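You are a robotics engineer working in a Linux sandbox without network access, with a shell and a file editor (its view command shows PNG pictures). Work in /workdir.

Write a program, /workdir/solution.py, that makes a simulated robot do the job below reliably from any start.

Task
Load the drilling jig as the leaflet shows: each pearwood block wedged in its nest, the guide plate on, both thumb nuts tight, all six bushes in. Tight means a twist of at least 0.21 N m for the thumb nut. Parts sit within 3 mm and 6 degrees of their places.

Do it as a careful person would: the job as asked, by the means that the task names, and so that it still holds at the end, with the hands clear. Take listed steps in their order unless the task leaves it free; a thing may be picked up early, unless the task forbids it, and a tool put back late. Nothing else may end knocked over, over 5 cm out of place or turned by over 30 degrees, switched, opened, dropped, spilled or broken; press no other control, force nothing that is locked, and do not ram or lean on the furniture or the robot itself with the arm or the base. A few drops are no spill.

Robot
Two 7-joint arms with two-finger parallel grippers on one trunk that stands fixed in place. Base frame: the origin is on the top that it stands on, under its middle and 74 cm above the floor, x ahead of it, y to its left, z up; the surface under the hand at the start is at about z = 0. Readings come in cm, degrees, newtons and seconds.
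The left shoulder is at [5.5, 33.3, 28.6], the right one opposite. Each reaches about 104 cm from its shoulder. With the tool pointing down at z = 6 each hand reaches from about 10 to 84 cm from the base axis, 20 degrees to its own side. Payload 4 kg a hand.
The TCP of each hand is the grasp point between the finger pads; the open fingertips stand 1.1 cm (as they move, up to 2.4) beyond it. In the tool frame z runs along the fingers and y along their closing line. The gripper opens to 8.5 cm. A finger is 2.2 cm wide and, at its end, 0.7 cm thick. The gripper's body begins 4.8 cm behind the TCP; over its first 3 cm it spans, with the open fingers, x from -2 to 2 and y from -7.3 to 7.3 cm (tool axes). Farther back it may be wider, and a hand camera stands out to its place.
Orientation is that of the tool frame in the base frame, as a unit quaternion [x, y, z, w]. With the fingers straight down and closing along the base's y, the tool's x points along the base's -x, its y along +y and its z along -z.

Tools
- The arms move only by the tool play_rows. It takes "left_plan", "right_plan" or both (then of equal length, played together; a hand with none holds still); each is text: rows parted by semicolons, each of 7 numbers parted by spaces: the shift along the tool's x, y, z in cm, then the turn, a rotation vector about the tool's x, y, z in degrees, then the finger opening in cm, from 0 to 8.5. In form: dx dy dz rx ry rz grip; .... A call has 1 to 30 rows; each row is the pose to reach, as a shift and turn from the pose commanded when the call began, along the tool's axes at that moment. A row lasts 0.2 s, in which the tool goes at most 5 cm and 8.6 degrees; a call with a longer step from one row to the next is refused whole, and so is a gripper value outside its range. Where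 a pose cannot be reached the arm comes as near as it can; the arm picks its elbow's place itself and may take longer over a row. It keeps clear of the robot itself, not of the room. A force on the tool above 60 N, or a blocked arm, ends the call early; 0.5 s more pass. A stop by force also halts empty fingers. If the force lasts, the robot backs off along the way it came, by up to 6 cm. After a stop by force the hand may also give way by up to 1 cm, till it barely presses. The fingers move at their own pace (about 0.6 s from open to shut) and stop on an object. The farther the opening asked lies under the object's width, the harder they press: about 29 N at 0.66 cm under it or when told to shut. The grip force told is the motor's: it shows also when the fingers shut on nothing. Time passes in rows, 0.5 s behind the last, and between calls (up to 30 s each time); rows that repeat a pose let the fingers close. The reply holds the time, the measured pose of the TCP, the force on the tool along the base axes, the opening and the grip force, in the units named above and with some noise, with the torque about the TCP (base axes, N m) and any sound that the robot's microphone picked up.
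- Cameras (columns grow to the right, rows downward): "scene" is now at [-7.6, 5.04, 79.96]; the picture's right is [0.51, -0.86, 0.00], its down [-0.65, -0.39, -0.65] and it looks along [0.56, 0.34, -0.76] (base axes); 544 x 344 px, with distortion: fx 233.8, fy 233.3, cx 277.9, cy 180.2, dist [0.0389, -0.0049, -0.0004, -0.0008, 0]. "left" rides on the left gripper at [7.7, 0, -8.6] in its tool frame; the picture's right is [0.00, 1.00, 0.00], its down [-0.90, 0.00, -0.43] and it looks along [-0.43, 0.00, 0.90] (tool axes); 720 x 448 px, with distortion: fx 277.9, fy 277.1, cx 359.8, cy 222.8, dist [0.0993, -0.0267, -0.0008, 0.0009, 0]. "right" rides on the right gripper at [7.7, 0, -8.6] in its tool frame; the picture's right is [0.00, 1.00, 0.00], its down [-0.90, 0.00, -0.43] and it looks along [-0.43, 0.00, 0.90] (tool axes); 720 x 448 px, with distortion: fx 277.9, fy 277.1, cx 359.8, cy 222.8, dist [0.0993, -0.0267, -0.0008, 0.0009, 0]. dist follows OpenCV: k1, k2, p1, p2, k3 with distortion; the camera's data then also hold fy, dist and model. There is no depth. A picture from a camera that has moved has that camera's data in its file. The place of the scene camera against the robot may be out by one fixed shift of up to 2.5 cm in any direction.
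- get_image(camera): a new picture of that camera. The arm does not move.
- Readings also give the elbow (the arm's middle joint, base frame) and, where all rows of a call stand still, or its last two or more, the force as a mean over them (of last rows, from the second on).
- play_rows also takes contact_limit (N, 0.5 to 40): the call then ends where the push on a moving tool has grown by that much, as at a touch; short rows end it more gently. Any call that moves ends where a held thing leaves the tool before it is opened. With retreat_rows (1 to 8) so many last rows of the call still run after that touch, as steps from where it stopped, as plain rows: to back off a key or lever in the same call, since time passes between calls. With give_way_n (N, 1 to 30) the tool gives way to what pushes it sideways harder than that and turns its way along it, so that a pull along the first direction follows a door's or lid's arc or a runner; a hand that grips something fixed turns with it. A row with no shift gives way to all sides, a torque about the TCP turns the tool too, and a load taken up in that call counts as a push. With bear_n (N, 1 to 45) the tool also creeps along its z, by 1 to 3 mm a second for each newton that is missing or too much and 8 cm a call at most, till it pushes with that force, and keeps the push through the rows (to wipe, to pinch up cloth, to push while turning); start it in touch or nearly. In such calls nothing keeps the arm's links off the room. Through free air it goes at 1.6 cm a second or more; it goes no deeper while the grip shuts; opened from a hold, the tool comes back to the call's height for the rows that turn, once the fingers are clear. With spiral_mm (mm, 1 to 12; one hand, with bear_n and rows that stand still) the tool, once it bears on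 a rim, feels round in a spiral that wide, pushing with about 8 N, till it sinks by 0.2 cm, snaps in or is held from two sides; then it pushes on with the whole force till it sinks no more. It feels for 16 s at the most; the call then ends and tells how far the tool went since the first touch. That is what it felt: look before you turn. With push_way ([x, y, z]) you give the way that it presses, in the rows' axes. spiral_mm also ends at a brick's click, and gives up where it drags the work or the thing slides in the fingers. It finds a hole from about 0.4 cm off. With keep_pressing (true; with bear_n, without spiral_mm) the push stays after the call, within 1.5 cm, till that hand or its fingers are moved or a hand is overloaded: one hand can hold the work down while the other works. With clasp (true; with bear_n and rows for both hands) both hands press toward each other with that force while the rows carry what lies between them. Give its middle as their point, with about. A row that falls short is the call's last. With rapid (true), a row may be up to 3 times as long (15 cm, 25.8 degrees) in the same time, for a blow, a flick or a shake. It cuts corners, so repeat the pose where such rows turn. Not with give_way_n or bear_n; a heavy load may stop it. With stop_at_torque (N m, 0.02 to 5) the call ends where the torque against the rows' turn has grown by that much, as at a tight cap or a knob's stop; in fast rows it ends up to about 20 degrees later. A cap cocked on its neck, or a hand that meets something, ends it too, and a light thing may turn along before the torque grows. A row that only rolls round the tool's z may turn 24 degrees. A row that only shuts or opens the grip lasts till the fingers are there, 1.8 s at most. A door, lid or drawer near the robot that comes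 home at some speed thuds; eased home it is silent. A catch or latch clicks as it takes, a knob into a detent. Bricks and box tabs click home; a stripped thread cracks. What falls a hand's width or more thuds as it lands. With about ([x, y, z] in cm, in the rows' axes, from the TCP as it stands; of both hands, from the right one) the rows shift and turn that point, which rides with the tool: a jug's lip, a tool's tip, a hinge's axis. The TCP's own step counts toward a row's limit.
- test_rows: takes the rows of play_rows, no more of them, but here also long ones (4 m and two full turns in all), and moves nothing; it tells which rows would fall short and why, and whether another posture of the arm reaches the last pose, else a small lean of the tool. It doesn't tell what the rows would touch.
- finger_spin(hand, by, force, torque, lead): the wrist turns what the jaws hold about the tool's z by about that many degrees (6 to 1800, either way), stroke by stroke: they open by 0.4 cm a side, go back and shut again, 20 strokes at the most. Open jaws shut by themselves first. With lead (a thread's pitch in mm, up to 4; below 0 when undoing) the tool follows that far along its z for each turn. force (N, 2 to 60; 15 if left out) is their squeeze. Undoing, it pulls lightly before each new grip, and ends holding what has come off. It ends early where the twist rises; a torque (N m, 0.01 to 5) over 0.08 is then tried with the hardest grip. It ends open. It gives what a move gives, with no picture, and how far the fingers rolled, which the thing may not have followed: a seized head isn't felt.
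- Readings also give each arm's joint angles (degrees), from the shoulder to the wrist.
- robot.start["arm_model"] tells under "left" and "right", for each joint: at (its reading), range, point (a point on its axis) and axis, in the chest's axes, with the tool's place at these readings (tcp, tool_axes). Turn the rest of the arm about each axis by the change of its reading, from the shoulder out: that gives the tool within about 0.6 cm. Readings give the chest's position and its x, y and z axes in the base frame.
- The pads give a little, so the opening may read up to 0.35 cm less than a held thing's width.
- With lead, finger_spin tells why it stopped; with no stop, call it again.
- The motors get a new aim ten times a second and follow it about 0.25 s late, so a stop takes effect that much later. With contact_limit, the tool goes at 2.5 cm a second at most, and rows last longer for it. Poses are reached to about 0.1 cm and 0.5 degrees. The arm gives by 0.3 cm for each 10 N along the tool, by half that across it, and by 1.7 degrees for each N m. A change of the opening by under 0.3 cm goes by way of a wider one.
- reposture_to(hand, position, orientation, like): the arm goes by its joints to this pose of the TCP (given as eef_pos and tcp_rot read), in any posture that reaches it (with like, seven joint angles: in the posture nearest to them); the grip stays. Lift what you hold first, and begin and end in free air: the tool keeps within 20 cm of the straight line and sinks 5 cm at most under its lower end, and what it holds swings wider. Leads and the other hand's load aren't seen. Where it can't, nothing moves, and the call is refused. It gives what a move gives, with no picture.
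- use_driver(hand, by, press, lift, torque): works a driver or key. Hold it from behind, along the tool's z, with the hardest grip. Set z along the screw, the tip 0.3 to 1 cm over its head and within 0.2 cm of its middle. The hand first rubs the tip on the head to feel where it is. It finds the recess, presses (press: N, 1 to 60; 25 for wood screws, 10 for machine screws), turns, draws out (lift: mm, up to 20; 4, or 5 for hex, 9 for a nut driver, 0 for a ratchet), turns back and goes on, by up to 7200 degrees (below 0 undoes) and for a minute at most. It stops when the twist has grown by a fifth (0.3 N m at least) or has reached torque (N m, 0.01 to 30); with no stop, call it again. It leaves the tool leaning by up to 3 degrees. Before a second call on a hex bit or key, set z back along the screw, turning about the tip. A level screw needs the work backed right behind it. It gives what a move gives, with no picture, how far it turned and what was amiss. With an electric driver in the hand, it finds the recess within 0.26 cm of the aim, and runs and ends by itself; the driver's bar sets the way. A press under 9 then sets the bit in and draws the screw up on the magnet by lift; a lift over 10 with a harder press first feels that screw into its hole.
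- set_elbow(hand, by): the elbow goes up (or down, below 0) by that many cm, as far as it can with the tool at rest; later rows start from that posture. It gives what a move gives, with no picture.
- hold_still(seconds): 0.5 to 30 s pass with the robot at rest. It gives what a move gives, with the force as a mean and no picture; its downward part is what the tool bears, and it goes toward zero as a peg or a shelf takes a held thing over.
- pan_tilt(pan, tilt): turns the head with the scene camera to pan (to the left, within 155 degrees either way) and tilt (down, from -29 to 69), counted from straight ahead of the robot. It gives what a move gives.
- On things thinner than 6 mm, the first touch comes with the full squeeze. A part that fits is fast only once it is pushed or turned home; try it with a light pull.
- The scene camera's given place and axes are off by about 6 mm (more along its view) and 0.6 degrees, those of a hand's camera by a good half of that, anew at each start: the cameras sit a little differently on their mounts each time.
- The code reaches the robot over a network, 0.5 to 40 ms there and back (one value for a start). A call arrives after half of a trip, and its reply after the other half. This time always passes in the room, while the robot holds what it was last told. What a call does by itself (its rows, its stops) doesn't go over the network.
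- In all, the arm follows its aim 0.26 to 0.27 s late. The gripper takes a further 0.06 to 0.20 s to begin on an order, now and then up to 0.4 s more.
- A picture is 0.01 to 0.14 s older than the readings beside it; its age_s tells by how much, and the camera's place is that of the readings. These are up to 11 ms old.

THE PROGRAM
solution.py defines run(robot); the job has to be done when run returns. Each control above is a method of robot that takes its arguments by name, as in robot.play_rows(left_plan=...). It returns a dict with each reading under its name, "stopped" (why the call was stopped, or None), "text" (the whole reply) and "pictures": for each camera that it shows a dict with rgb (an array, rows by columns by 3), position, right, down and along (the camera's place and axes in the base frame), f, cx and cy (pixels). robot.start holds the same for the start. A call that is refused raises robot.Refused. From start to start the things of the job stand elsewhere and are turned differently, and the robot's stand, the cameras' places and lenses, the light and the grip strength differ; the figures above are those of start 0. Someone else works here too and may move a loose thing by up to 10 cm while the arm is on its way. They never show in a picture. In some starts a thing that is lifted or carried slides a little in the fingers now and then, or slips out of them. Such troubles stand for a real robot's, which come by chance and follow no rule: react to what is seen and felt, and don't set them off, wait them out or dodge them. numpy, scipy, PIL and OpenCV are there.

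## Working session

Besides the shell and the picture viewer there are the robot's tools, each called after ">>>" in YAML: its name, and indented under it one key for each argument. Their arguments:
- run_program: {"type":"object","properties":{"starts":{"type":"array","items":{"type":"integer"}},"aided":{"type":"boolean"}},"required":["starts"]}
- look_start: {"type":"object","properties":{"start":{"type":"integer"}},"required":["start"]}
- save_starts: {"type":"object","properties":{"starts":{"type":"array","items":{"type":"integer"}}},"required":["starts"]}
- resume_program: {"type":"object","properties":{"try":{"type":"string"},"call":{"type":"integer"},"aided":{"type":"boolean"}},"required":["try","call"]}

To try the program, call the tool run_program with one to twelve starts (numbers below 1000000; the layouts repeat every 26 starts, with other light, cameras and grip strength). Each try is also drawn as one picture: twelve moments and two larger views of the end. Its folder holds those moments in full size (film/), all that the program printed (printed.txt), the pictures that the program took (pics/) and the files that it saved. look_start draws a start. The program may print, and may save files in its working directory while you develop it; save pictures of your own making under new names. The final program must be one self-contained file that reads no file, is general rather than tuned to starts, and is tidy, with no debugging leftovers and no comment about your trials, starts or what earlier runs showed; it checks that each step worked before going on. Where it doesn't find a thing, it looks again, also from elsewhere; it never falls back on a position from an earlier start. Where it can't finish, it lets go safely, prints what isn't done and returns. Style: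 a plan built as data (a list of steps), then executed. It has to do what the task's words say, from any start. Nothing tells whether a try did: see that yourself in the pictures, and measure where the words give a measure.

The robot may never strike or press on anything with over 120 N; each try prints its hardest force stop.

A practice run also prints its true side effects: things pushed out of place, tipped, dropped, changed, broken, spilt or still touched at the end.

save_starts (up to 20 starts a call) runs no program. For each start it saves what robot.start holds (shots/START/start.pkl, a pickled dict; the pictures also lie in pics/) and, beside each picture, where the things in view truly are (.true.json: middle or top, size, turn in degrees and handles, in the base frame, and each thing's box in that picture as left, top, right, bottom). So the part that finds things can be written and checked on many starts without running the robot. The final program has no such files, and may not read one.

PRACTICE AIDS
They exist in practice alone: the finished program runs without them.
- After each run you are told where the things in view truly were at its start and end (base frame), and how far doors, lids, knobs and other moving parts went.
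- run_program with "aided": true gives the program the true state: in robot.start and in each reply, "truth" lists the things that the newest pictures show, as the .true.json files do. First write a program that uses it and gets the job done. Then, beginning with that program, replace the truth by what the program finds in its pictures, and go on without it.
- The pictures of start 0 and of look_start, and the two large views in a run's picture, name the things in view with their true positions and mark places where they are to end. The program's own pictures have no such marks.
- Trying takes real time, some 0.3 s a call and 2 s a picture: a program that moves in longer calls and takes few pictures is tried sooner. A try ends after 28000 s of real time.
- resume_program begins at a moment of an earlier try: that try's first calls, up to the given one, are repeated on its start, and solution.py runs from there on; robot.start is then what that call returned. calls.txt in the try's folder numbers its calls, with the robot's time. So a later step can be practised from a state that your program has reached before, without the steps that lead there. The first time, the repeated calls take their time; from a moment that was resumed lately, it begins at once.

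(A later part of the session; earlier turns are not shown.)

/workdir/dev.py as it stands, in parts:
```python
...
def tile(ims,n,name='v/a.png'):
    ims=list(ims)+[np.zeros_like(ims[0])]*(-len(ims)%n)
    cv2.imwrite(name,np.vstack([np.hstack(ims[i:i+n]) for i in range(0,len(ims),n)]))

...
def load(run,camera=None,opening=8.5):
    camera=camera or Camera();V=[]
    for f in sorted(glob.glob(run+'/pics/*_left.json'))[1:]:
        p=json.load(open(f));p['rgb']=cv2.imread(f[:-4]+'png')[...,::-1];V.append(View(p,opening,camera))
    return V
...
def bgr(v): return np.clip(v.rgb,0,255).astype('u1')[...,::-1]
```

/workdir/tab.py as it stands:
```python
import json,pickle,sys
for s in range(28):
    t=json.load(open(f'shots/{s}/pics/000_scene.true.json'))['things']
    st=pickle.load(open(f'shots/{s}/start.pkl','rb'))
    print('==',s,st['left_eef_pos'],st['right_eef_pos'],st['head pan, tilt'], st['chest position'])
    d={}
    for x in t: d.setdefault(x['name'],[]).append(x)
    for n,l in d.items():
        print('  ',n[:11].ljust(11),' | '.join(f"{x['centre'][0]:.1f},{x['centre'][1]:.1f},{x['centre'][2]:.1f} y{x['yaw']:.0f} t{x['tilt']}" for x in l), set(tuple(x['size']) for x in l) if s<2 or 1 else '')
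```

```bash
cd /workdir; cat src/e_arm.py dev.py ex6.py t6.py
```

```text
# ---------------------------------------------------------------- the arm

DOWN = np.diag([-1.0, 1.0, -1.0])
WRIST = 31.0                # from the TCP back to the wrist's centre
WRIST_RANGE = (25.0, 66.0)  # how far from the arm's foot the wrist may be
ROLL_RANGE = 140.0          # how far the camera may be turned from facing away from the foot


def tool_axes(facing, lean=0.0):
    """Fingers down with the camera toward the bearing `facing`; a positive lean raises the camera."""
    return turn(EZ, facing + 180) @ DOWN @ turn(EY, lean)


def between(A, B, shift=4.5, degrees=8.0):
    """Evenly spaced poses from A (left out) to B."""
    spin = rotvec(A[:3, :3].T @ B[:3, :3])
    n = int(max(np.linalg.norm(B[:3, 3] - A[:3, 3]) / shift, np.linalg.norm(spin) / degrees) + 0.999) or 1
    return [pose(A[:3, :3] @ cv2.Rodrigues(np.radians(spin) * i / n)[0], A[:3, 3] + (B[:3, 3] - A[:3, 3]) * i / n)
            for i in range(1, n + 1)]


class Arm:
    """One arm, moved in absolute poses."""

    def __init__(self, robot, side):
        self.robot, self.side, self.camera = robot, side, Camera()
        self.foot = np.array([*robot.start['arm_model'][side]['point'][0][:2], 0.0])
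        self.bias, self.grip = np.zeros(3), 8.5
        self.read(robot.start)
        self.bias = View(robot.start['pictures'][side], self.opening, self.camera).tool[:3, 3] - self.T[:3, 3]
        self.read(robot.start)

    def read(self, reply):
        self.reply = reply
        self.T = pose(Rotation.from_quat(reply[self.side + '_tcp_rot']).as_matrix(),
                      np.array(reply[self.side + '_eef_pos']) + self.bias)
        self.force = np.array(reply[self.side + '_contact_force'], float)
        self.opening = reply[self.side + '_opening']
        return reply

    def polar(self, T):
        """The pose as the arm takes it: the wrist's bearing and distance, height, two tilts and roll."""
        wrist = T[:3, 3] - WRIST * T[:3, 2] - self.foot
        local = turn(EZ, -bearing(wrist)) @ T[:3, :3]
        tilt = swing(-EZ, local[:, 2])
        return np.array([bearing(wrist), np.hypot(*wrist[:2]), T[2, 3], *rotvec(tilt)[:2], bearing(tilt.T @ local[:, 0])])

    def unpolar(self, q):
        R = turn(EZ, q[0]) @ cv2.Rodrigues(np.radians([q[3], q[4], 0]))[0] @ tool_axes(q[5])
        at = self.foot + q[1] * turn(EZ, q[0])[:, 0] + WRIST * R[:, 2]
        return pose(R, (at[0], at[1], q[2]))

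    def arc(self, A, B):
        """Poses from A to B (both included) that lead round the arm's foot and keep the wrist unwound."""
        a, b = self.polar(A), self.polar(B)
        n = 2 + int(np.linalg.norm((b - a) / (4, 4, 4, 6, 6, 7)))
        return [self.unpolar(q) for q in np.linspace(a, b, n)]

    def rows(self, poses):
        back = inverse(self.T)
        return '; '.join(' '.join('%.3f' % v for v in (*(back @ T)[:3, 3], *rotvec((back @ T)[:3, :3]), self.grip))
                         for T in poses)

    def play(self, poses, **options):
        """Plays the poses; returns why the robot stopped early, if it did."""
        todo = list(poses)
        while todo:
            rows = [self.T]
            while todo and len(rows) <= 30:
                rows += between(rows[-1], todo.pop(0), 4.9, 8.5)
            todo = rows[31:] + todo
            self.read(self.robot.play_rows(**{self.side + '_plan': self.rows(rows[1:31])}, **options))
            if self.reply['stopped']:
                return self.reply['stopped']
        return None

    def move(self, T, step=4.5, **options):
        return self.play(between(self.T, T, step), **options)

        self.grip = float(np.clip(opening, 0, 8.5))
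        return self.play([self.T])

    def settle(self, T, within=0.035, degrees=0.25, tries=6):
        """Trims the pose until the readings agree with T."""
        for _ in range(tries):
            if (np.linalg.norm((T[:3, 3] - self.T[:3, 3]) * (1, 1, 0.4)) < within
                    and np.linalg.norm(rotvec(T[:3, :3] @ self.T[:3, :3].T)) < degrees):
                break
            self.move(T)

    def look(self):
        view = View(self.robot.get_image(camera=self.side)['pictures'][self.side], self.opening, self.camera)
        self.T = view.tool
        return view


import glob,pickle,sys,time,json
exec(''.join(open(f).read() for f in sorted(glob.glob('/workdir/src/[a-z]_*.py'))))
def draw(view,things,k=2,others=True,in_hand=False,crop=None):
    im=cv2.resize(np.clip(view.rgb,0,255).astype('u1')[...,::-1],None,fx=k,fy=k,interpolation=cv2.INTER_CUBIC)
    for t in things:
        p,_=view.edges(t,[o for o in things if o is not t] if others else [],in_hand)
        for u in view.project(carry(t.T,p)):
            cv2.circle(im,tuple(np.round(((u+.5)*k-.5)*8).astype(int)),8,(0,0,255) if t.kind not in('block','nut') else (0,255,0),-1,cv2.LINE_AA,3)
    if crop is not None:
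        c,w=crop;u=((view.project(np.array(c,float))+.5)*k).astype(int);im=cv2.copyMakeBorder(im,w,w,w,w,0);u=np.clip(u,0,view.size*k-1);im=im[u[1]:u[1]+2*w,u[0]:u[0]+2*w]
    return im
def tile(ims,n,name='v/a.png'):
    ims=list(ims)+[np.zeros_like(ims[0])]*(-len(ims)%n)
    cv2.imwrite(name,np.vstack([np.hstack(ims[i:i+n]) for i in range(0,len(ims),n)]))

import os
def load(run,camera=None,opening=8.5):
    camera=camera or Camera();V=[]
    for f in sorted(glob.glob(run+'/pics/*_left.json'))[1:]:
        p=json.load(open(f));p['rgb']=cv2.imread(f[:-4]+'png')[...,::-1];V.append(View(p,opening,camera))
    return V
def truth(run):
    out=[]
    for l in json.load(open(run+'/truth.json')):
        for t in l or []:
            if not any(t['name']==o['name'] and np.linalg.norm(np.subtract(t['centre'],o['centre']))<.5 for o in out): out.append(t)
    return out
def bgr(v): return np.clip(v.rgb,0,255).astype('u1')[...,::-1]
import json
SURVEY=[(95,22,17,-10),(65,24,17,0),(38,26,17,5),(12,26,17,5),(-16,26,17,5),(-45,22,17,-8),
 (-35,38,17,15),(-18,46,19,22),(0,40,18,15),(20,42,18,15),(40,44,18,15),(62,42,17,12),(85,42,17,12),(84,62,17,18),(66,62,17,18),(50,60,19,18)]
def run(robot):
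    A=Arm(robot,'left');B=Arm(robot,'right');tr=[]
    B.move(pose(B.T[:3,:3],(32,-35,35)))
    for az,r,z,lean in SURVEY:
        T=pose(tool_axes(az,lean),A.foot+r*turn(EZ,az)[:,0]+(0,0,z))
        s=A.play(A.arc(A.T,T)[1:]+[T])
        if s:print(az,r,s)
        tr.append(robot.get_image(camera='left').get('truth'))
    json.dump(tr,open('truth.json','w'))
from dev import *
K={'pearwood block':'block','locking wedge':'wedge','small drill bush':'small bush','large drill bush':'large bush','thumb nut':'nut'}
N={'block':4,'wedge':4,'nut':2,'large bush':2,'small bush':4}
for s in sys.argv[1:]:
    r=f'runs/010_start{s}';cam=Camera();V=load(r,cam);T=truth(r);t0=time.time()
    cam.bench=np.median(np.vstack([v.rgb[20:240:8,20:700:8].reshape(-1,3) for v in V]),0)
    O=Overview(V,(-2,-10),(72,110),[]);J=O.large_things('jig',1)[0];fit(J,V,windows=(8,6,4,3,2,1.5,1.5),hold=ON_BENCH,calibrate=True)
    O=Overview(V,(-2,-10),(72,110),COLOURS);F=[J]
    for k,n,z in (('plate',2,1.7),('nut board',3,0),('leaflet',4,0)):
        L=O.large_things(k,n,z)
        for t in L: fit(t,V,F,windows=(5,3,2),hold=ON_BENCH)
        F.append(max(L,key=lambda t:t.score))
    sp=O.spots([1.2,2.0,2.8],60);print('==',s,'%.0f'%(time.time()-t0))
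    for k,l in sp.items():
        t0=time.time();found=[];tried=0
        for a,p in l:
            q=carry(inverse(F[3].T),p)
            if q[0]>0 and abs(q[1])<21 or tried>=2*N[k]+4: continue
            if any(t.distance(p[None])[0]<(.3 if t.kind in N or t.kind=='plate' else -.4) for t in F+found): continue
            tried+=1;t=identify(k,p,V,F)
            if t: found.append(t)
        found.sort(key=lambda t:-t.score);keep=[]
        for t in found:
            if all(o.distance(carry(t.T,.6*t.shape.skin)).min()>0 for o in keep): keep.append(t)
        tt=[t for t in T if K.get(t['name'])==k];out=[]
        for t in keep[:N[k]+2]:
            c=min(tt,key=lambda c:np.linalg.norm(t.at-c['centre']));d=np.linalg.norm(t.at-c['centre'])
            out.append('%.2f'%t.score+(' d%.1f t%.0f/%d'%(d,angle(t.T[:3,2],EZ),c['tilt']) if d<1.5 else ' X(%.0f,%.0f,%.1f)'%tuple(t.at)))
        print(' ',k[:5],'%.0fs'%(time.time()-t0),' | '.join(out));F+=keep[:N[k]]
```

```bash
cd /workdir; cat ex5.py; cat base.py | head -80; python3 tab.py | head -70
```

```text
import pickle
def run(robot):
    A=Arm(robot,'left');B=Arm(robot,'right');out=[]
    B.move(pose(B.T[:3,:3],(32,-35,35)))
    tr=robot.start['truth'];JX,JY=33.7,[t for t in tr if 'plate' in t['name']][0]['centre'][1]
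    def say(t):
        print(t,np.round(A.T[:3,3],2),np.round(A.force,1),A.reply['left_wrist_torque'],A.opening,A.reply['left_gripper_force'],[l for l in A.reply['text'].split('\n') if not l.startswith(('left_','right_','chest','head','clock','left joints'))])
    st={'f':180}
    def fly(p,f,lean=0,z=20):
        A.move(pose(tool_axes(st['f']),(*A.T[:2,3],z)))
        p0=A.T[:3,3];n=max(1,int(abs(f-st['f'])/60+1));ps=[A.T]
        for i in range(1,n+1):
            ps+=between(ps[-1],pose(tool_axes(st['f']+(f-st['f'])*i/n),(*(p0[:2]+(np.array(p[:2])-p0[:2])*i/n),z)))
        ps+=between(ps[-1],pose(tool_axes(f,lean),p))
        A.play(ps[1:]);st['f']=f
        A.settle(pose(tool_axes(f,lean),p))
    def pick(xy,ztip,f,w,lean=0,off=0):
        R=tool_axes(f,lean);p=np.array([*xy,ztip])-R[:,2]*fingertip(w)+R[:,0]*off
        A.grip=w+1.2;fly(p+(0,0,3),f,lean);A.move(pose(R,p),1);A.settle(pose(R,p));A.set_grip(0);say('grip')
        A.move(pose(R,p+(0,0,6)),2)
        return p
    def snap(n): out.append((n,robot.get_image(camera='left'),A.opening))
    def tru(n): print([(t['centre'],t['yaw'],t['tilt']) for t in robot.get_image(camera='left')['truth'] if n in t['name']])
    A.move(shifted(A.T,(-8,0,4)))
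    st['f']=180;fly((36,55,25),60,z=28)

    def now(n,xy):
        l=[t for t in robot.get_image(camera='left')['truth'] if n in t['name']]
        return min(l,key=lambda t:np.hypot(t['centre'][0]-xy[0],t['centre'][1]-xy[1]))
    def pull(n):
        T=A.T.copy()
        for i in range(n):
            A.move(shifted(A.T,(0,0,.12)),.3);say('  pull')
    y,h,fl,rim=NESTS[1]
    pick((41.8,48.7),1.5,122,4.5)
    fly((JX-1.0,JY+y,fl+1.5+fingertip(4.5)+1.6),90)
    A.move(shifted(A.T,(0,0,-2.2)),.3,contact_limit=5);say('down')
    A.move(shifted(A.T,(0,0,.05)));A.move(shifted(A.T,(.8,0,0)),.1,contact_limit=4);say('side')
    A.set_grip(5.5);A.move(shifted(A.T,(0,0,5)))
    pick((42.6,62.7),3.0,129,2.4,off=-.3);z=fl+3+fingertip(2.4)
    fly((JX-3.46-.3,JY+y,z+6),0);A.move(shifted(A.T,(0,0,-4.4)));A.settle(pose(tool_axes(0),(JX-3.46-.3,JY+y,z+1.6)))
    A.move(shifted(A.T,(0,0,-2.2)),.3,contact_limit=3);say('down');pull(3)
    for F in (8,15,25):
        A.play([A.T]*5,bear_n=F);say('bear %d'%F);pull(8)
    A.play([A.T]*5,bear_n=20);say('bear')
    A.set_grip(3.2);A.move(shifted(A.T,(0,0,5)));tru('wedge');tru('block')
    # plate
    pick((22.1,JY),1.35,90,3.8,lean=-15);snap('plate');tru('plate')
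    A.move(shifted(A.T,(0,0,4)));R=tool_axes(90,-15)
    p=np.array([JX,JY,SHOULDER_Z+.15])-R[:,2]*fingertip(3.8)
    A.move(pose(R,p+(0,0,4.5)),2);A.settle(pose(R,p+(0,0,2.4)),degrees=.12);say('above');snap('plate2');tru('plate')
    for i in range(10):
        A.move(shifted(A.T,(0,0,-.3)),.3);say('down')
        if A.force[2]>8:break
    A.set_grip(5);A.move(shifted(A.T,(0,0,6)));tru('plate');snap('plate3')
    # nut
    fly((37.3,21.6,12),-90);t=now('nut',(37.3,21.6));print(t)
    pick(t['centre'][:2],t['foot_top_z'][1]-.9,-90,2.7);snap('nut')
    z=STUD_TOP+.6+fingertip(2.7)
    fly((JX,JY-14,z+.5),-90);say('above');snap('nut2')
    A.move(shifted(A.T,(0,0,-1.5)),.3,contact_limit=3);say('touch');tru('nut')
    A.play([A.T]*3,bear_n=6,spiral_mm=3);say('spiral');tru('nut')
    for i in range(4):
        A.read(robot.finger_spin(hand='left',by=720,force=20,torque=.3,lead=1.25));say('spin');print([k for k in A.reply if not k.startswith(('left','right'))]);tru('nut');A.grip=A.opening
        if i and abs(z0-A.T[2,3])<.03:break
        z0=A.T[2,3]
    snap('nut3');A.set_grip(4);A.move(shifted(A.T,(0,0,5)))
    for n,xy,w,y in (('small',(41.4,39.1),1.6,1.95),('large',(45.7,23.2),3,-8.5),('small',(45.3,28.1),1.6,4.45)):
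        fly((*xy,12),-90);t=now(n,xy)
        pick(t['centre'][:2],2.2-.9,-90,w)
        z=SHOULDER_Z+1+1.3+fingertip(w)
        fly((JX,JY+y+(.2 if y>4 else 0),z+.5),-90);say('above');snap(n)
        A.move(shifted(A.T,(0,0,-1.7)),.3,contact_limit=3);say('touch');tru(n)
        A.play([A.T]*3,bear_n=8,spiral_mm=3);say('spiral');tru(n);pull(3)
        A.play([A.T]*5,bear_n=15);say('bear');pull(6);A.play([A.T]*5,bear_n=10);say('bear')
        A.set_grip(w+.8);A.move(shifted(A.T,(0,0,5)));tru(n);snap(n+'2')
    pickle.dump(out,open('out.pkl','wb'))
import numpy as np, cv2, pickle
from scipy.spatial.transform import Rotation as Rot
def down(yaw=0., lean=0., roll=0.):
    """tool down; yaw about z; lean>0 swings the fingers toward the camera's side"""
    R0=np.diag([-1.,1,-1])
    return Rot.from_euler('z',yaw,degrees=True).as_matrix()@R0@Rot.from_euler('y',lean,degrees=True).as_matrix()@Rot.from_euler('x',roll,degrees=True).as_matrix()
CAM=np.array([7.7,0,-8.6])
class Arm:
    def __init__(s,robot,side):
        s.r=robot;s.side=side;s.take(robot.start,True);s.grip=8.5
    def take(s,rep,sync=False):
        s.rep=rep
        s.p=np.array(rep[s.side+'_eef_pos']);s.R=Rot.from_quat(rep[s.side+'_tcp_rot']).as_matrix()
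        if sync: s.cp,s.cR=s.p.copy(),s.R.copy()
    def go(s,p=None,R=None,grip=None,step=4.5,hold=0,**kw):
        p=s.cp if p is None else np.array(p,float);R=s.cR if R is None else R
        if grip is not None:s.grip=grip
        p0,R0=s.cp,s.cR
        rv=Rot.from_matrix(R0.T@R).as_rotvec()
        n=max(1,int(np.ceil(max(np.linalg.norm(p-p0)/step,np.degrees(np.linalg.norm(rv))/8.2))))
        way=[(p0+(p-p0)*i/n,R0@Rot.from_rotvec(rv*i/n).as_matrix()) for i in range(1,n+1)]+[(p,R)]*hold
        for i in range(0,len(way),30):
            part=way[i:i+30]
            rows=';'.join(' '.join('%.3f'%v for v in [*(s.cR.T@(q-s.cp)),*Rot.from_matrix(s.cR.T@Q).as_rotvec(degrees=True),s.grip]) for q,Q in part)
            rep=s.r.play_rows(**{s.side+'_plan':rows},**kw)
            s.cp,s.cR=part[-1]
            s.take(rep,bool(rep['stopped']))
            if rep['stopped']: print('STOP',rep['stopped']);break
        return rep
    def look(s):
        rep=s.r.get_image(camera=s.side);return rep
def pose(yaw,lean=0.,roll=0.): return down(yaw,lean,roll)
def rows_to(A,p,R):
    return ' '.join('%.3f'%v for v in [*(A.cR.T@(np.array(p)-A.cp)),*Rot.from_matrix(A.cR.T@R).as_rotvec(degrees=True),A.grip])
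== 0 [7.18, 80.52, 30.55] [37.24, 5.45, 30.52] [31.0, 49.2] [0.01, -0.0, 28.57]
   pearwood bl 27.4,86.3,2.3 y-5 t90 | 42.1,68.5,1.3 y177 t0 | 38.9,98.8,1.3 y15 t0 | 20.3,76.2,2.3 y-80 t90 {(4.5, 4.5, 2.6)}
   locking wed 25.9,71.6,1.2 y90 t61 | 25.9,66.1,1.3 y-90 t60 | 36.6,75.0,2.0 y-156 t0 | 37.7,83.8,2.0 y-32 t0 {(2.4, 1.0, 4.0)}
   guide plate 22.1,56.0,1.7 y-90 t0 {(31.6, 3.8, 1.0)}
   small drill 16.3,35.4,1.1 y14 t0 | 46.9,50.2,1.1 y132 t0 | 24.9,51.2,1.1 y-13 t180 | 36.4,24.8,1.1 y59 t0 {(1.6, 1.6, 2.2)}
   large drill 41.7,49.4,1.1 y103 t0 | 46.4,54.8,1.1 y164 t0 {(3.0, 2.9, 2.2)}
   thumb nut   26.0,34.2,2.6 y-89 t0 {(2.8, 2.8, 1.5)}
== 1 [6.24, 67.66, 34.64] [37.42, 3.91, 29.04] [43.0, 56.0] [-0.0, 0.02, 28.57]
   pearwood bl 21.6,74.1,2.3 y-9 t90 | 48.2,72.0,1.3 y9 t0 | 14.6,78.8,1.3 y152 t0 | 38.9,66.7,2.3 y-66 t90 {(4.5, 4.5, 2.6)}
   locking wed 46.2,61.7,2.0 y-36 t0 | 48.3,80.5,2.0 y-52 t0 | 25.9,63.1,1.2 y34 t90 | 26.7,76.0,2.0 y82 t0 {(2.4, 1.0, 4.0)}
   guide plate 22.1,46.0,1.7 y-90 t0 {(31.6, 3.8, 1.0)}
   small drill 41.3,33.7,1.1 y138 t0 | 27.8,40.5,1.9 y136 t0 | 24.5,28.5,0.8 y-180 t90 | 14.5,22.0,1.1 y-165 t0 {(1.6, 1.6, 2.2)}
   large drill 16.0,42.5,1.1 y-161 t0 | 9.8,43.2,1.1 y99 t0 {(3.0, 2.9, 2.2)}
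   thumb nut   36.7,23.5,3.0 y-90 t0 {(2.8, 2.8, 1.5)}
== 2 [6.25, 67.65, 33.46] [37.32, 4.83, 35.15] [53.5, 54.2] [0.0, -0.0, 28.59]
   pearwood bl 9.5,68.5,2.3 y-29 t90 | 9.2,78.3,1.3 y-19 t0 | 28.8,99.0,1.3 y42 t0 | 38.2,66.9,2.3 y-69 t90 {(4.5, 4.5, 2.6)}
   locking wed 21.3,69.2,2.0 y-142 t0 | 30.9,66.6,2.0 y148 t0 | 17.5,67.8,2.0 y-108 t0 | 32.9,78.2,2.0 y-158 t0 {(2.4, 1.0, 4.0)}
   guide plate 22.1,46.0,1.7 y-90 t0 {(31.6, 3.8, 1.0)}
   small drill 13.2,57.6,1.1 y76 t0 | 21.0,27.2,1.1 y167 t0 | 11.4,44.4,1.1 y-93 t0 | 41.7,27.8,1.1 y-1 t0 {(1.6, 1.6, 2.2)}
   large drill 40.1,58.7,1.1 y-75 t0 | 29.7,30.1,1.9 y-52 t0 {(3.0, 2.9, 2.2)}
   thumb nut   36.7,23.5,3.0 y-90 t0 {(2.8, 2.8, 1.5)}
== 3 [6.24, 67.65, 35.28] [37.58, 1.54, 30.82] [44.0, 61.1] [0.01, 0.0, 28.59]
   pearwood bl 36.2,79.2,2.3 y4 t90 | 33.2,95.4,1.3 y93 t0 | 6.3,74.2,1.3 y82 t0 | 34.5,70.9,2.3 y-38 t90 {(4.5, 4.5, 2.6)}
   locking wed 10.0,53.1,2.0 y47 t0 | 17.0,83.5,2.0 y-12 t0 | 18.6,65.1,2.0 y57 t0 | 15.1,51.5,2.0 y-64 t0 {(2.4, 1.0, 4.0)}
   guide plate 22.1,46.0,1.7 y-90 t0 {(31.6, 3.8, 1.0)}
   small drill 39.8,41.4,1.1 y-168 t0 | 25.1,27.1,1.1 y149 t0 | 41.6,19.9,1.1 y-136 t0 | 48.8,26.7,1.1 y38 t0 {(1.6, 1.6, 2.2)}
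   large drill 13.5,19.9,1.1 y177 t0 | 41.3,51.0,1.1 y154 t0 {(3.0, 2.9, 2.2)}
   thumb nut   35.1,23.3,2.8 y-91 t16 {(2.8, 2.8, 1.5)}
== 4 [6.21, 67.62, 33.19] [37.46, 3.47, 29.35] [42.5, 55.0] [-0.0, -0.01, 28.58]
   pearwood bl 9.9,64.4,2.3 y-20 t90 | 39.1,87.6,1.3 y-89 t0 | 28.8,97.9,1.3 y-62 t0 | 31.2,66.8,2.3 y-34 t90 {(4.5, 4.5, 2.6)}
   locking wed 50.6,69.9,2.0 y88 t0 | 39.4,61.4,2.0 y168 t0 | 18.6,91.9,1.2 y-41 t90 | 20.5,74.5,2.0 y42 t0 {(2.4, 1.0, 4.0)}
   guide plate 22.1,46.0,1.7 y-90 t0 {(31.6, 3.8, 1.0)}
   small drill 50.1,19.6,1.1 y51 t0 | 40.2,29.6,1.1 y104 t0 | 43.3,37.4,1.1 y-48 t0 | 15.0,30.1,1.1 y-79 t0 {(1.6, 1.6, 2.2)}
   large drill 42.4,23.6,1.1 y-118 t0 | 7.4,41.1,1.1 y-66 t0 {(3.0, 2.9, 2.2)}
   thumb nut   28.5,23.2,2.6 y-88 t0 {(2.8, 2.8, 1.5)}
== 5 [6.23, 67.62, 33.89] [37.49, 3.06, 36.5] [37.2, 58.4] [-0.01, -0.01, 28.59]
   pearwood bl 12.6,72.9,2.3 y-18 t90 | 15.0,87.5,1.3 y81 t0 | 16.1,62.8,1.3 y6 t0 | 37.6,68.4,2.3 y-78 t90 {(4.5, 4.5, 2.6)}
   locking wed 33.2,66.9,1.2 y41 t90 | 42.1,78.8,2.0 y-6 t0 | 31.7,74.9,2.0 y-163 t0 | 25.2,91.0,2.0 y-121 t0 {(2.4, 1.0, 4.0)}
   guide plate 22.1,46.0,1.7 y-90 t0 {(31.6, 3.8, 1.0)}
   small drill 7.2,15.1,1.1 y-122 t0 | 42.5,19.9,1.1 y-82 t0 | 40.2,39.1,1.1 y-103 t0 | 15.4,21.0,1.1 y0 t0 {(1.6, 1.6, 2.2)}
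   large drill 12.3,47.6,1.1 y66 t0 | 44.7,27.8,1.1 y6 t0 {(3.0, 2.9, 2.2)}
   thumb nut   27.3,20.2,2.6 y-103 t0 {(2.8, 2.8, 1.5)}
== 6 [16.85, 66.26, 33.55] [37.61, 0.37, 34.7] [44.3, 53.8] [0.0, -0.02, 28.58]
   pearwood bl 20.6,73.6,2.3 y-23 t90 | 41.3,72.0,1.3 y152 t0 | 46.0,53.0,1.3 y3 t0 | 30.0,66.9,2.3 y-44 t90 {(4.5, 4.5, 2.6)}
   locking wed 47.6,43.9,2.0 y-9 t0 | 42.9,80.7,2.0 y-10 t0 | 24.5,96.0,2.0 y126 t0 | 40.8,88.8,2.0 y177 t0 {(2.4, 1.0, 4.0)}
   guide plate 22.1,45.9,1.7 y-89 t0 {(31.6, 3.8, 1.0)}
   small drill 41.0,49.4,1.1 y-74 t0 | 13.9,57.9,1.1 y-176 t0 | 35.7,27.8,1.1 y27 t0 | 27.9,27.5,1.1 y40 t0 {(1.6, 1.6, 2.2)}
   large drill 43.0,36.6,1.1 y2 t0 | 44.1,28.7,1.1 y-41 t0 {(3.0, 2.9, 2.2)}
   thumb nut   35.3,23.2,2.8 y-94 t18 {(2.8, 2.8, 1.5)}
== 7 [20.52, 78.03, 29.47] [37.58, 2.04, 27.78] [44.3, 51.0] [-0.0, 0.0, 28.58]
   pearwood bl 23.1,73.3,2.3 y-1 t90 | 43.5,53.8,1.3 y-95 t0 | 12.9,45.5,1.3 y102 t0 | 41.7,68.8,2.3 y-94 t90 {(4.5, 4.5, 2.6)}
   locking wed 50.3,86.3,2.0 y122 t0 | 41.4,83.3,2.0 y-44 t0 | 27.1,64.0,2.0 y74 t0 | 21.5,65.6,2.0 y-109 t0 {(2.4, 1.0, 4.0)}
   guide plate 22.1,46.0,1.7 y-90 t0 {(31.6, 3.8, 1.0)}
   small drill 17.3,50.8,1.1 y-172 t0 | 42.4,44.5,1.1 y-172 t0 | 11.0,39.8,1.1 y-77 t0 | 42.4,39.2,1.1 y-48 t0 {(1.6, 1.6, 2.2)}
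   large drill 17.1,22.4,1.1 y-26 t0 | 29.8,30.9,1.9 y107 t0 {(3.0, 2.9, 2.2)}
   thumb nut   29.7,20.1,2.6 y-124 t0 {(2.8, 2.8, 1.5)}
== 8 [43.85, 46.54, 27.64] [37.57, 1.94, 33.56] [56.8, 52.1] [-0.01, -0.0, 28.58]
   pearwood bl 11.4,63.7,2.3 y-21 t90 | 7.1,70.6,1.3 y50 t0 | 36.5,95.5,1.3 y-89 t0 | 24.2,68.1,2.3 y-60 t90 {(4.5, 4.5, 2.6)}
   locking wed 40.0,86.8,2.0 y1 t0 | 29.0,68.5,2.0 y77 t0 | 20.8,74.6,2.0 y-108 t0 | 44.8,57.9,2.0 y-82 t0 {(2.4, 1.0, 4.0)}
   guide plate 22.1,46.0,1.7 y-90 t0 {(31.6, 3.8, 1.0)}
   small drill 23.0,27.0,1.1 y148 t0 | 31.9,32.4,1.9 y-164 t0 | 18.3,21.5,1.1 y-30 t0 | 44.0,50.2,1.1 y106 t0 {(1.6, 1.6, 2.2)}
   large drill 43.2,35.1,1.1 y56 t0 | 44.4,28.5,1.1 y132 t0 {(3.0, 2.9, 2.2)}
   thumb nut   31.4,23.6,2.1 y-104 t0 {(2.8, 2.8, 1.5)}
== 9 [43.87, 51.92, 32.52] [37.52, 2.77, 33.85] [55.7, 60.3] [0.01, 0.01, 28.6]
   pearwood bl 11.4,70.8,2.3 y-24 t90 | 8.7,92.1,1.3 y-47 t0 | 43.9,50.3,1.3 y166 t0 | 43.1,66.9,2.3 y-27 t90 {(4.5, 4.5, 2.6)}
   locking wed 40.3,74.8,2.0 y106 t0 | 14.9,86.2,2.0 y57 t0 | 43.9,81.4,2.0 y60 t0 | 30.0,61.6,2.8 y-104 t0 {(2.4, 1.0, 4.0)}
   guide plate 22.1,46.0,1.7 y-90 t0 {(31.6, 3.8, 1.0)}
   small drill 6.8,17.3,1.1 y99 t0 | 50.5,21.4,1.1 y-14 t0 | 41.3,41.5,1.1 y-13 t0 {(1.6, 1.6, 2.2)}
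   large drill 45.8,31.1,1.1 y-162 t0 | 11.5,25.4,1.1 y97 t0 {(3.0, 2.9, 2.2)}
   thumb nut   28.3,23.3,2.6 y-69 t0 | 36.8,18.4,3.0 y-83 t0 {(2.8, 2.8, 1.5)}Traceback (most recent call last):
  File "/workdir/tab.py", line 9, in <module>
    print('  ',n[:11].ljust(11),' | '.join(f"{x['centre'][0]:.1f},{x['centre'][1]:.1f},{x['centre'][2]:.1f} y{x['yaw']:.0f} t{x['tilt']}" for x in l), set(tuple(x['size']) for x in l) if s<2 or 1 else '')
    ~~~~~^^^^^^^^^^^^^^^^^^^^^^^^^^^^^^^^^^^^^^^^^^^^^^^^^^^^^^^^^^^^^^^^^^^^^^^^^^^^^^^^^^^^^^^^^^^^^^^^^^^^^^^^^^^^^^^^^^^^^^^^^^^^^^^^^^^^^^^^^^^^^^^^^^^^^^^^^^^^^^^^^^^^^^^^^^^^^^^^^^^^^^^^^^^^^^^^^^^
BrokenPipeError: [Errno 32] Broken pipe
```

View /workdir/start0/pics/000_scene.png

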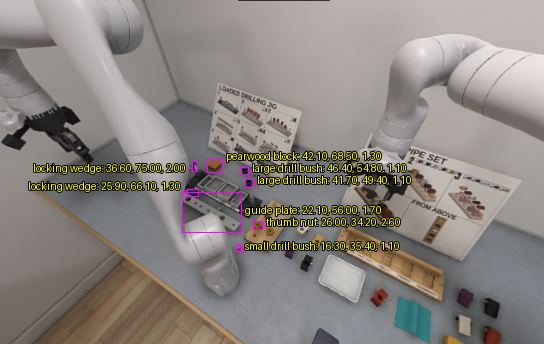

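```bash
cd /workdir; cat > t7.py <<'E'
from dev import *
V=load('runs/010_start0')
tile([bgr(V[i]) for i in (1,3,4,8,10,11)],2)
E
python3 t7.py; cat runs/008_start23/printed.txt | cut -c1-220 | head -120
```

```text
grip [41.79 48.69  3.76] [-1.1  0.   0.1] [-0.02, 0.0, -0.01] 4.5 31.5 []
down [32.71 49.33  8.04] [0.2 0.4 0.6] [0.03, 0.01, 0.01] 4.5 31.7 ["stopped in row 3 (left hand): the force on the tool changed by as much as was asked; the commanded pose now lies on the row's line, as far along as the
side [33.45 49.38  8.2 ] [-0.1  0.  -0.5] [0.02, 0.03, 0.01] 4.5 31.7 []
grip [42.84 62.39  5.38] [-0.2  0.3  0.5] [0.0, 0.04, -0.03] 2.39 31.9 []
down [30.03 49.23  8.49] [ 0.2 -0.8  0.4] [0.0, 0.0, 0.0] 2.39 31.5 ["stopped in row 8 (left hand): the force on the tool changed by as much as was asked; the commanded pose now lies on the row's line, as far along as th
  pull [30.04 49.22  8.59] [-0.2 -0.5  0.3] [0.01, -0.01, -0.02] 2.39 32.1 []
  pull [30.02 49.2   8.71] [ 0.9 -0.8 -1.6] [0.01, -0.01, 0.0] 2.39 31.6 []
  pull [29.99 49.21  8.82] [ 0.1 -0.1  0.9] [0.05, 0.02, 0.01] 2.39 31.6 []
bear 8 [30.01 49.22  8.48] [-0.7 -1.2  8.9] [0.05, 0.01, 0.02] 2.39 32.0 []
  pull [30.03 49.24  8.48] [-1.1 -0.2  6. ] [0.05, 0.01, 0.0] 2.39 31.5 []
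  pull [30.03 49.24  8.49] [0.5 0.3 1.1] [0.01, 0.01, -0.01] 2.39 32.0 []
  pull [30.04 49.24  8.58] [-0.3 -0.2 -1.1] [0.0, -0.02, 0.01] 2.39 32.1 []
  pull [29.97 49.3   8.7 ] [ 0.6 -1.4 -0.3] [0.0, 0.01, -0.05] 2.39 31.6 []
  pull [29.97 49.3   8.81] [0.6 0.1 0.3] [0.0, 0.01, 0.0] 2.39 32.5 []
  pull [30.05 49.25  8.9 ] [ 0.2 -0.4 -0.1] [0.03, -0.01, 0.03] 2.39 31.4 []
  pull [30.01 49.23  8.99] [-0.9  0.8 -0.2] [0.03, -0.01, 0.01] 2.39 31.8 []
  pull [29.99 49.22  9.14] [-0.8  0.1  0. ] [0.01, 0.0, 0.03] 2.39 31.5 []
bear 15 [30.03 49.23  8.48] [ 0.  -1.6 13.8] [-0.02, -0.02, -0.02] 2.39 31.8 []
  pull [30.03 49.24  8.48] [-0.5 -0.8 10.7] [0.02, -0.06, -0.02] 2.39 31.4 []
  pull [30.03 49.26  8.48] [ 0.7 -1.   8.2] [0.02, -0.07, -0.06] 2.39 32.0 []
  pull [30.03 49.25  8.48] [-0.1  0.6  8.8] [0.1, -0.01, 0.01] 2.39 32.0 []
  pull [30.02 49.27  8.49] [ 1.5 -0.2  5.8] [0.02, -0.1, -0.05] 2.39 31.6 []
  pull [29.93 49.18  8.48] [-0.2 -0.4  0.2] [0.04, -0.04, 0.01] 2.39 31.8 []
  pull [29.86 49.27  8.58] [-0.5 -0.1 -0.4] [-0.01, 0.05, 0.0] 2.39 31.9 []
  pull [29.85 49.28  8.81] [-0.8 -0.1  1.4] [-0.01, 0.0, 0.04] 2.39 31.8 []
  pull [29.96 49.21  8.89] [ 0.7  0.2 -0.5] [-0.05, 0.0, 0.0] 2.39 31.5 []
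bear 25 [30.05 49.23  8.43] [-1.7 -3.  23.7] [-0.08, -0.07, -0.01] 2.39 32.3 []
  pull [30.08 49.23  8.43] [-2.7 -0.7 21.7] [-0.03, 0.0, 0.03] 2.39 31.9 []
  pull [30.09 49.25  8.43] [-0.5 -2.  15.4] [-0.02, -0.04, 0.01] 2.39 31.8 []
  pull [30.09 49.26  8.43] [-0.3 -2.2 13.8] [-0.03, -0.06, 0.0] 2.39 31.9 []
  pull [30.05 49.33  8.44] [ 1.2 -1.6  7.5] [-0.05, -0.13, -0.03] 2.39 31.5 []
  pull [30.04 49.35  8.44] [ 0.9 -1.9  8.6] [-0.03, -0.12, -0.01] 2.39 32.1 []
  pull [30.03 49.36  8.44] [ 1.3 -1.4  6.1] [-0.02, -0.06, 0.01] 2.39 32.0 []
  pull [29.89 49.21  8.47] [-0.7 -0.2  0.4] [0.03, -0.01, 0.02] 2.39 31.7 []
  pull [29.95 49.17  8.54] [-0.5  0.1 -0.4] [0.02, 0.0, 0.02] 2.39 32.4 []
bear [30.03 49.22  8.43] [-0.6 -2.7 18.1] [-0.07, -0.02, -0.01] 2.39 31.5 []
[([30.4, 49.3, 5.1], 90.0, 0), ([30.9, 93.9, 2.0], -130.0, 0), ([27.8, 76.9, 2.0], 166.0, 0)]
[([10.7, 62.2, 2.3], 5.0, 90), ([33.5, 49.4, 5.6], 0.0, 0), ([37.6, 74.7, 1.3], -13.0, 0), ([29.5, 72.3, 2.3], -28.0, 90)]
grip [22.13 46.65  3.5 ] [-0.3  1.1  0.5] [-0.19, 0.07, -0.05] 3.78 32.5 []
[([22.0, 45.9, 7.7], -90.0, 0)]
above [33.67 46.55 10.86] [ 0.5  0.1 -2.1] [0.05, -0.01, 0.0] 3.78 31.9 []
[([33.7, 46.0, 9.1], -90.0, 0)]
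down [33.58 46.64 10.48] [ 0.1  0.3 -3. ] [0.03, 0.03, 0.01] 3.78 32.0 []
down [33.64 46.62 10.32] [ 2.  -0.3 -1.2] [-0.09, -0.03, -0.01] 3.78 31.8 []
down [33.68 46.6   9.96] [ 1.5 -1.7 -1.1] [-0.08, -0.03, 0.01] 3.78 32.2 []
down [33.68 46.62  9.67] [ 1.4 -2.3 -2.5] [0.08, -0.01, 0.04] 3.78 32.0 []
down [33.68 46.63  9.4 ] [ 2.8 -1.6 -2.1] [0.02, -0.04, 0.02] 3.78 31.5 []
down [33.66 46.59  9.17] [ 2.8 -1.5  0.1] [0.01, -0.04, -0.03] 3.78 32.1 []
down [33.66 46.59  9.16] [ 1.9 -2.6  6.5] [0.08, 0.0, -0.02] 3.78 31.6 []
down [33.67 46.59  9.12] [ 0.5 -4.  11. ] [0.05, -0.15, -0.02] 3.78 32.2 []
[([33.7, 46.0, 7.3], -90.0, 4)]
{'name': 'thumb nut', 'centre': [37.3, 21.6, 2.6], 'size': [2.8, 2.8, 1.5], 'yaw': -88.0, 'tilt': 0, 'foot_top_z': [1.8, 3.3]}
grip [37.4  21.61  4.83] [-0.6  0.2  0.3] [0.0, -0.04, 0.02] 2.81 31.6 []
above [33.79 31.93 11.55] [ 0.6  0.4 -0.1] [0.01, -0.01, -0.01] 2.81 32.3 []
touch [33.71 31.93 10.96] [ 0.  -0.1  0.4] [-0.01, -0.05, 0.01] 2.81 32.1 ["stopped in row 4 (left hand): the force on the tool changed by as much as was asked; the commanded pose now lies on the row's line, as far along
[([25.4, 21.1, 2.6], -111.0, 0), ([33.7, 32.0, 8.7], -87.0, 0)]
spiral [33.71 32.   10.78] [ 0.3 -0.7  0.4] [-0.02, -0.01, 0.02] 2.81 31.6 ['the left tool went since the first touch: [-0.03, 0.1, 0.0]', 'stopped in row 3 (left hand): it sank and bears again, or is held from two sides
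[([25.4, 21.1, 2.6], -111.0, 0), ([33.7, 32.0, 8.5], -88.0, 1)]
spin [33.7  31.92 10.56] [ 0.8 -0.4 -0.7] [0.0, 0.01, -0.01] 4.22 0.1 ['fingers rolled: 720.0', 'strokes: 6']
['stopped', 'text', 'clock', 'chest position', 'chest axes', 'head pan, tilt', 'fingers rolled', 'strokes', 'truth', 'pictures']
[([25.4, 21.1, 2.6], -111.0, 0), ([33.8, 32.0, 8.3], -85.0, 0)]
spin [33.68 31.93 10.41] [-0.2  0.3 -0.2] [0.0, 0.02, -0.01] 4.28 0.0 ['fingers rolled: 720.0', 'strokes: 6']
['stopped', 'text', 'clock', 'chest position', 'chest axes', 'head pan, tilt', 'fingers rolled', 'strokes', 'truth', 'pictures']
[([25.4, 21.1, 2.6], -111.0, 0), ([33.8, 32.0, 8.0], -79.0, 0)]
spin [33.66 31.94 10.31] [0.3 0.6 0.1] [0.03, -0.02, -0.03] 4.12 0.1 ['fingers rolled: 532.0', 'strokes: 6', 'stopped: the twist at the wrist rose to the torque asked for']
['stopped', 'text', 'clock', 'chest position', 'chest axes', 'head pan, tilt', 'fingers rolled', 'strokes', 'truth', 'pictures']
[([25.4, 21.1, 2.6], -111.0, 0), ([33.8, 32.0, 7.8], 100.0, 0)]
spin [33.68 31.94 10.31] [ 0.6  0.7 -1.3] [0.01, -0.01, 0.01] 3.91 0.1 ['fingers rolled: 1.0', 'strokes: 2', 'stopped: the twist at the wrist rose to the torque asked for']
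['stopped', 'text', 'clock', 'chest position', 'chest axes', 'head pan, tilt', 'fingers rolled', 'strokes', 'truth', 'pictures']
[([25.4, 21.1, 2.6], -111.0, 0), ([33.8, 32.0, 7.8], 96.0, 0)]
grip [41.49 39.12  3.74] [0.9 0.4 0.3] [0.04, 0.01, -0.01] 1.6 32.0 []
above [33.75 47.89 11.29] [ 0.6 -2.5 10.7] [-0.02, 0.01, 0.01] 1.59 31.5 []
touch [33.72 47.91 11.29] [-0.5  0.2  0.4] [0.02, 0.02, -0.02] 1.59 31.4 ["stopped in row 2 (left hand): the force on the tool changed by as much as was asked; the commanded pose now lies on the row's line, as far along 
[([17.9, 16.9, 1.1], -175.0, 0), ([33.8, 47.9, 8.9], 82.0, 11), ([45.3, 28.1, 1.1], -64.0, 0), ([17.0, 30.5, 1.1], 47.0, 0)]
spiral [33.76 47.78 10.36] [-0.6  0.2  0.2] [-0.04, 0.0, -0.02] 1.59 31.6 ['the left tool went since the first touch: [-0.01, -0.1, -0.91]', 'stopped in row 3 (left hand): it sank and bears again, or is held from two sid
[([17.9, 16.9, 1.1], -175.0, 0), ([33.8, 47.8, 8.0], 80.0, 10), ([45.3, 28.1, 1.1], -64.0, 0), ([17.0, 30.5, 1.1], 47.0, 0)]
  pull [33.74 47.78 10.41] [-0.2  1.5 -1.6] [-0.06, 0.01, 0.01] 1.59 31.9 []
  pull [33.73 47.77 10.59] [-0.1 -0.5 -1.6] [0.01, -0.01, 0.02] 1.59 32.0 []
  pull [33.77 47.76 10.71] [-1.5 -1.9 -0.7] [-0.09, 0.02, 0.01] 1.59 32.1 []
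bear [33.76 47.8  10.33] [-2.8 -2.8 14.3] [-0.03, 0.01, 0.02] 1.59 32.1 []
  pull [33.77 47.8  10.33] [-4.5 -0.8 10.8] [0.01, 0.03, -0.02] 1.59 32.0 []
  pull [33.77 47.8  10.33] [-2.5 -0.4  8. ] [0.03, 0.0, -0.04] 1.59 32.1 []
  pull [33.77 47.8  10.34] [-3.4  0.4  5.4] [0.02, 0.03, -0.03] 1.59 31.5 []
  pull [33.76 47.81 10.35] [-0.7  0.4  0.2] [-0.01, -0.01, 0.02] 1.59 32.3 []
  pull [33.76 47.8  10.41] [-1.7  0.3 -0.6] [-0.06, 0.02, -0.03] 1.59 31.7 []
  pull [33.77 47.78 10.44] [-1.7  2.6 -2.1] [0.0, 0.05, -0.02] 1.59 32.0 []
bear [33.78 47.77 10.35] [-2.1 -2.   8.2] [0.01, 0.0, 0.0] 1.59 31.5 []
[([17.9, 16.9, 1.1], -175.0, 0), ([33.7, 47.9, 8.0], 77.0, 2), ([45.3, 28.1, 1.1], -64.0, 0), ([17.0, 30.5, 1.1], 47.0, 0)]
grip [45.7  23.21  3.73] [ 0.4 -0.2  0.4] [0.01, -0.02, 0.03] 2.84 32.0 []
above [33.66 37.48 11.16] [ 0.5  0.4 -0.1] [0.03, 0.03, 0.01] 2.84 31.7 []
touch [33.75 37.54 10.02] [-0.9 -0.8  0.6] [0.01, 0.01, 0.02] 2.84 31.7 ["stopped in row 6 (left hand): the force on the tool changed by as much as was asked; the commanded pose now lies on the row's line, as far along a
[([33.8, 37.5, 7.4], -163.0, 1), ([41.2, 33.5, 1.1], 163.0, 0)]
spiral [33.73 37.43  9.96] [-0.3  0.2  0.8] [0.04, 0.01, -0.03] 2.84 31.9 ['the left tool went since the first touch: [-0.02, -0.07, -0.04]', 'stopped in row 3 (left hand): it sank and bears again, or is held from two si
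[([33.7, 37.4, 7.4], -162.0, 4), ([41.2, 33.5, 1.1], 163.0, 0)]
  pull [33.71 37.45 10.04] [-0.3  1.1  0. ] [-0.03, -0.03, -0.03] 2.84 31.8 []
  pull [33.73 37.45 10.11] [-0.3  0.3 -0.2] [0.01, -0.03, 0.04] 2.84 32.1 []
  pull [33.67 37.42 10.32] [ 0.   1.7 -0.1] [0.02, 0.0, 0.02] 2.84 31.5 []
bear [33.68 37.48  9.91] [-3.3 -0.3 14.1] [-0.02, -0.01, -0.05] 2.84 32.1 []
  pull [33.68 37.48  9.91] [-1.5 -2.3  9. ] [0.02, 0.01, 0.0] 2.84 32.3 []
  pull [33.68 37.49  9.91] [ 0.  -1.9  6. ] [-0.01, -0.05, -0.02] 2.84 31.9 []
  pull [33.68 37.49  9.91] [-1.2 -1.1  2.8] [0.0, -0.07, 0.0] 2.84 31.2 []
  pull [33.68 37.46  9.96] [ 0.1  0.7 -0.4] [-0.01, 0.02, 0.04] 2.84 31.7 []
  pull [33.69 37.46  9.98] [ 0.   0.5 -1. ] [0.0, -0.02, -0.01] 2.84 31.7 []
  pull [33.69 37.47 10.07] [-0.6  1.3 -1.2] [-0.02, 0.0, -0.03] 2.84 31.9 []
bear [33.72 37.51  9.89] [-2.1 -0.4  9.9] [-0.08, 0.01, 0.0] 2.84 31.7 []
[([33.8, 37.5, 7.3], -162.0, 3), ([41.2, 33.5, 1.1], 163.0, 0)]
grip [45.36 28.2   3.82] [0.1 0.1 0.5] [0.02, 0.06, 0.0] 1.58 31.6 []
above [33.75 50.68 11.36] [0.4 2.9 0.3] [0.1, -0.01, 0.0] 1.54 31.6 []
touch [33.75 50.64 11.38] [-0.6  3.5  1. ] [0.1, 0.02, 0.0] 1.54 32.4 ["stopped in row 2 (left hand): the force on the tool changed by as much as was asked; the commanded pose now lies on the row's line, as far along as 
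[([17.9, 16.9, 1.1], -175.0, 0), ([33.7, 47.9, 8.0], 78.0, 2), ([33.8, 50.4, 8.9], -70.0, 5), ([17.0, 30.5, 1.1], 47.0, 0)]
spiral [33.7  50.41 10.47] [-0.5  1.   1.3] [0.08, -0.03, 0.0] 1.54 32.4 ['the left tool went since the first touch: [-0.06, -0.18, -0.06]', 'stopped in row 3 (left hand): it sank and bears again, or is held from two sid
[([17.9, 16.9, 1.1], -175.0, 0), ([33.7, 47.9, 8.0], 77.0, 1), ([33.7, 50.3, 8.0], -73.0, 5), ([17.0, 30.5, 1.1], 47.0, 0)]
  pull [33.74 50.41 10.52] [-3.   2.8 -0.4] [0.06, 0.07, -0.01] 1.54 31.5 []
  pull [33.73 50.4  10.63] [-2.   1.2 -0.1] [0.07, 0.07, -0.03] 1.54 31.0 []
  pull [33.75 50.38 10.68] [-1.8  2.  -0.8] [0.03, 0.09, -0.02] 1.54 32.2 []
bear [33.76 50.4  10.46] [-3.4 -1.  13.9] [-0.03, 0.04, -0.02] 1.54 31.7 []
  pull [33.76 50.4  10.46] [-3.3 -0.7 13.4] [-0.05, 0.04, -0.03] 1.54 31.7 []
  pull [33.77 50.41 10.46] [-3.4 -1.1  8.5] [-0.03, 0.03, -0.05] 1.54 31.9 []
  pull [33.76 50.41 10.47] [-2.6 -0.9  5.9] [-0.02, 0.06, 0.0] 1.54 32.2 []
  pull [33.78 50.41 10.47] [-3.9  0.6  3.7] [-0.01, 0.08, 0.0] 1.54 31.2 []
```

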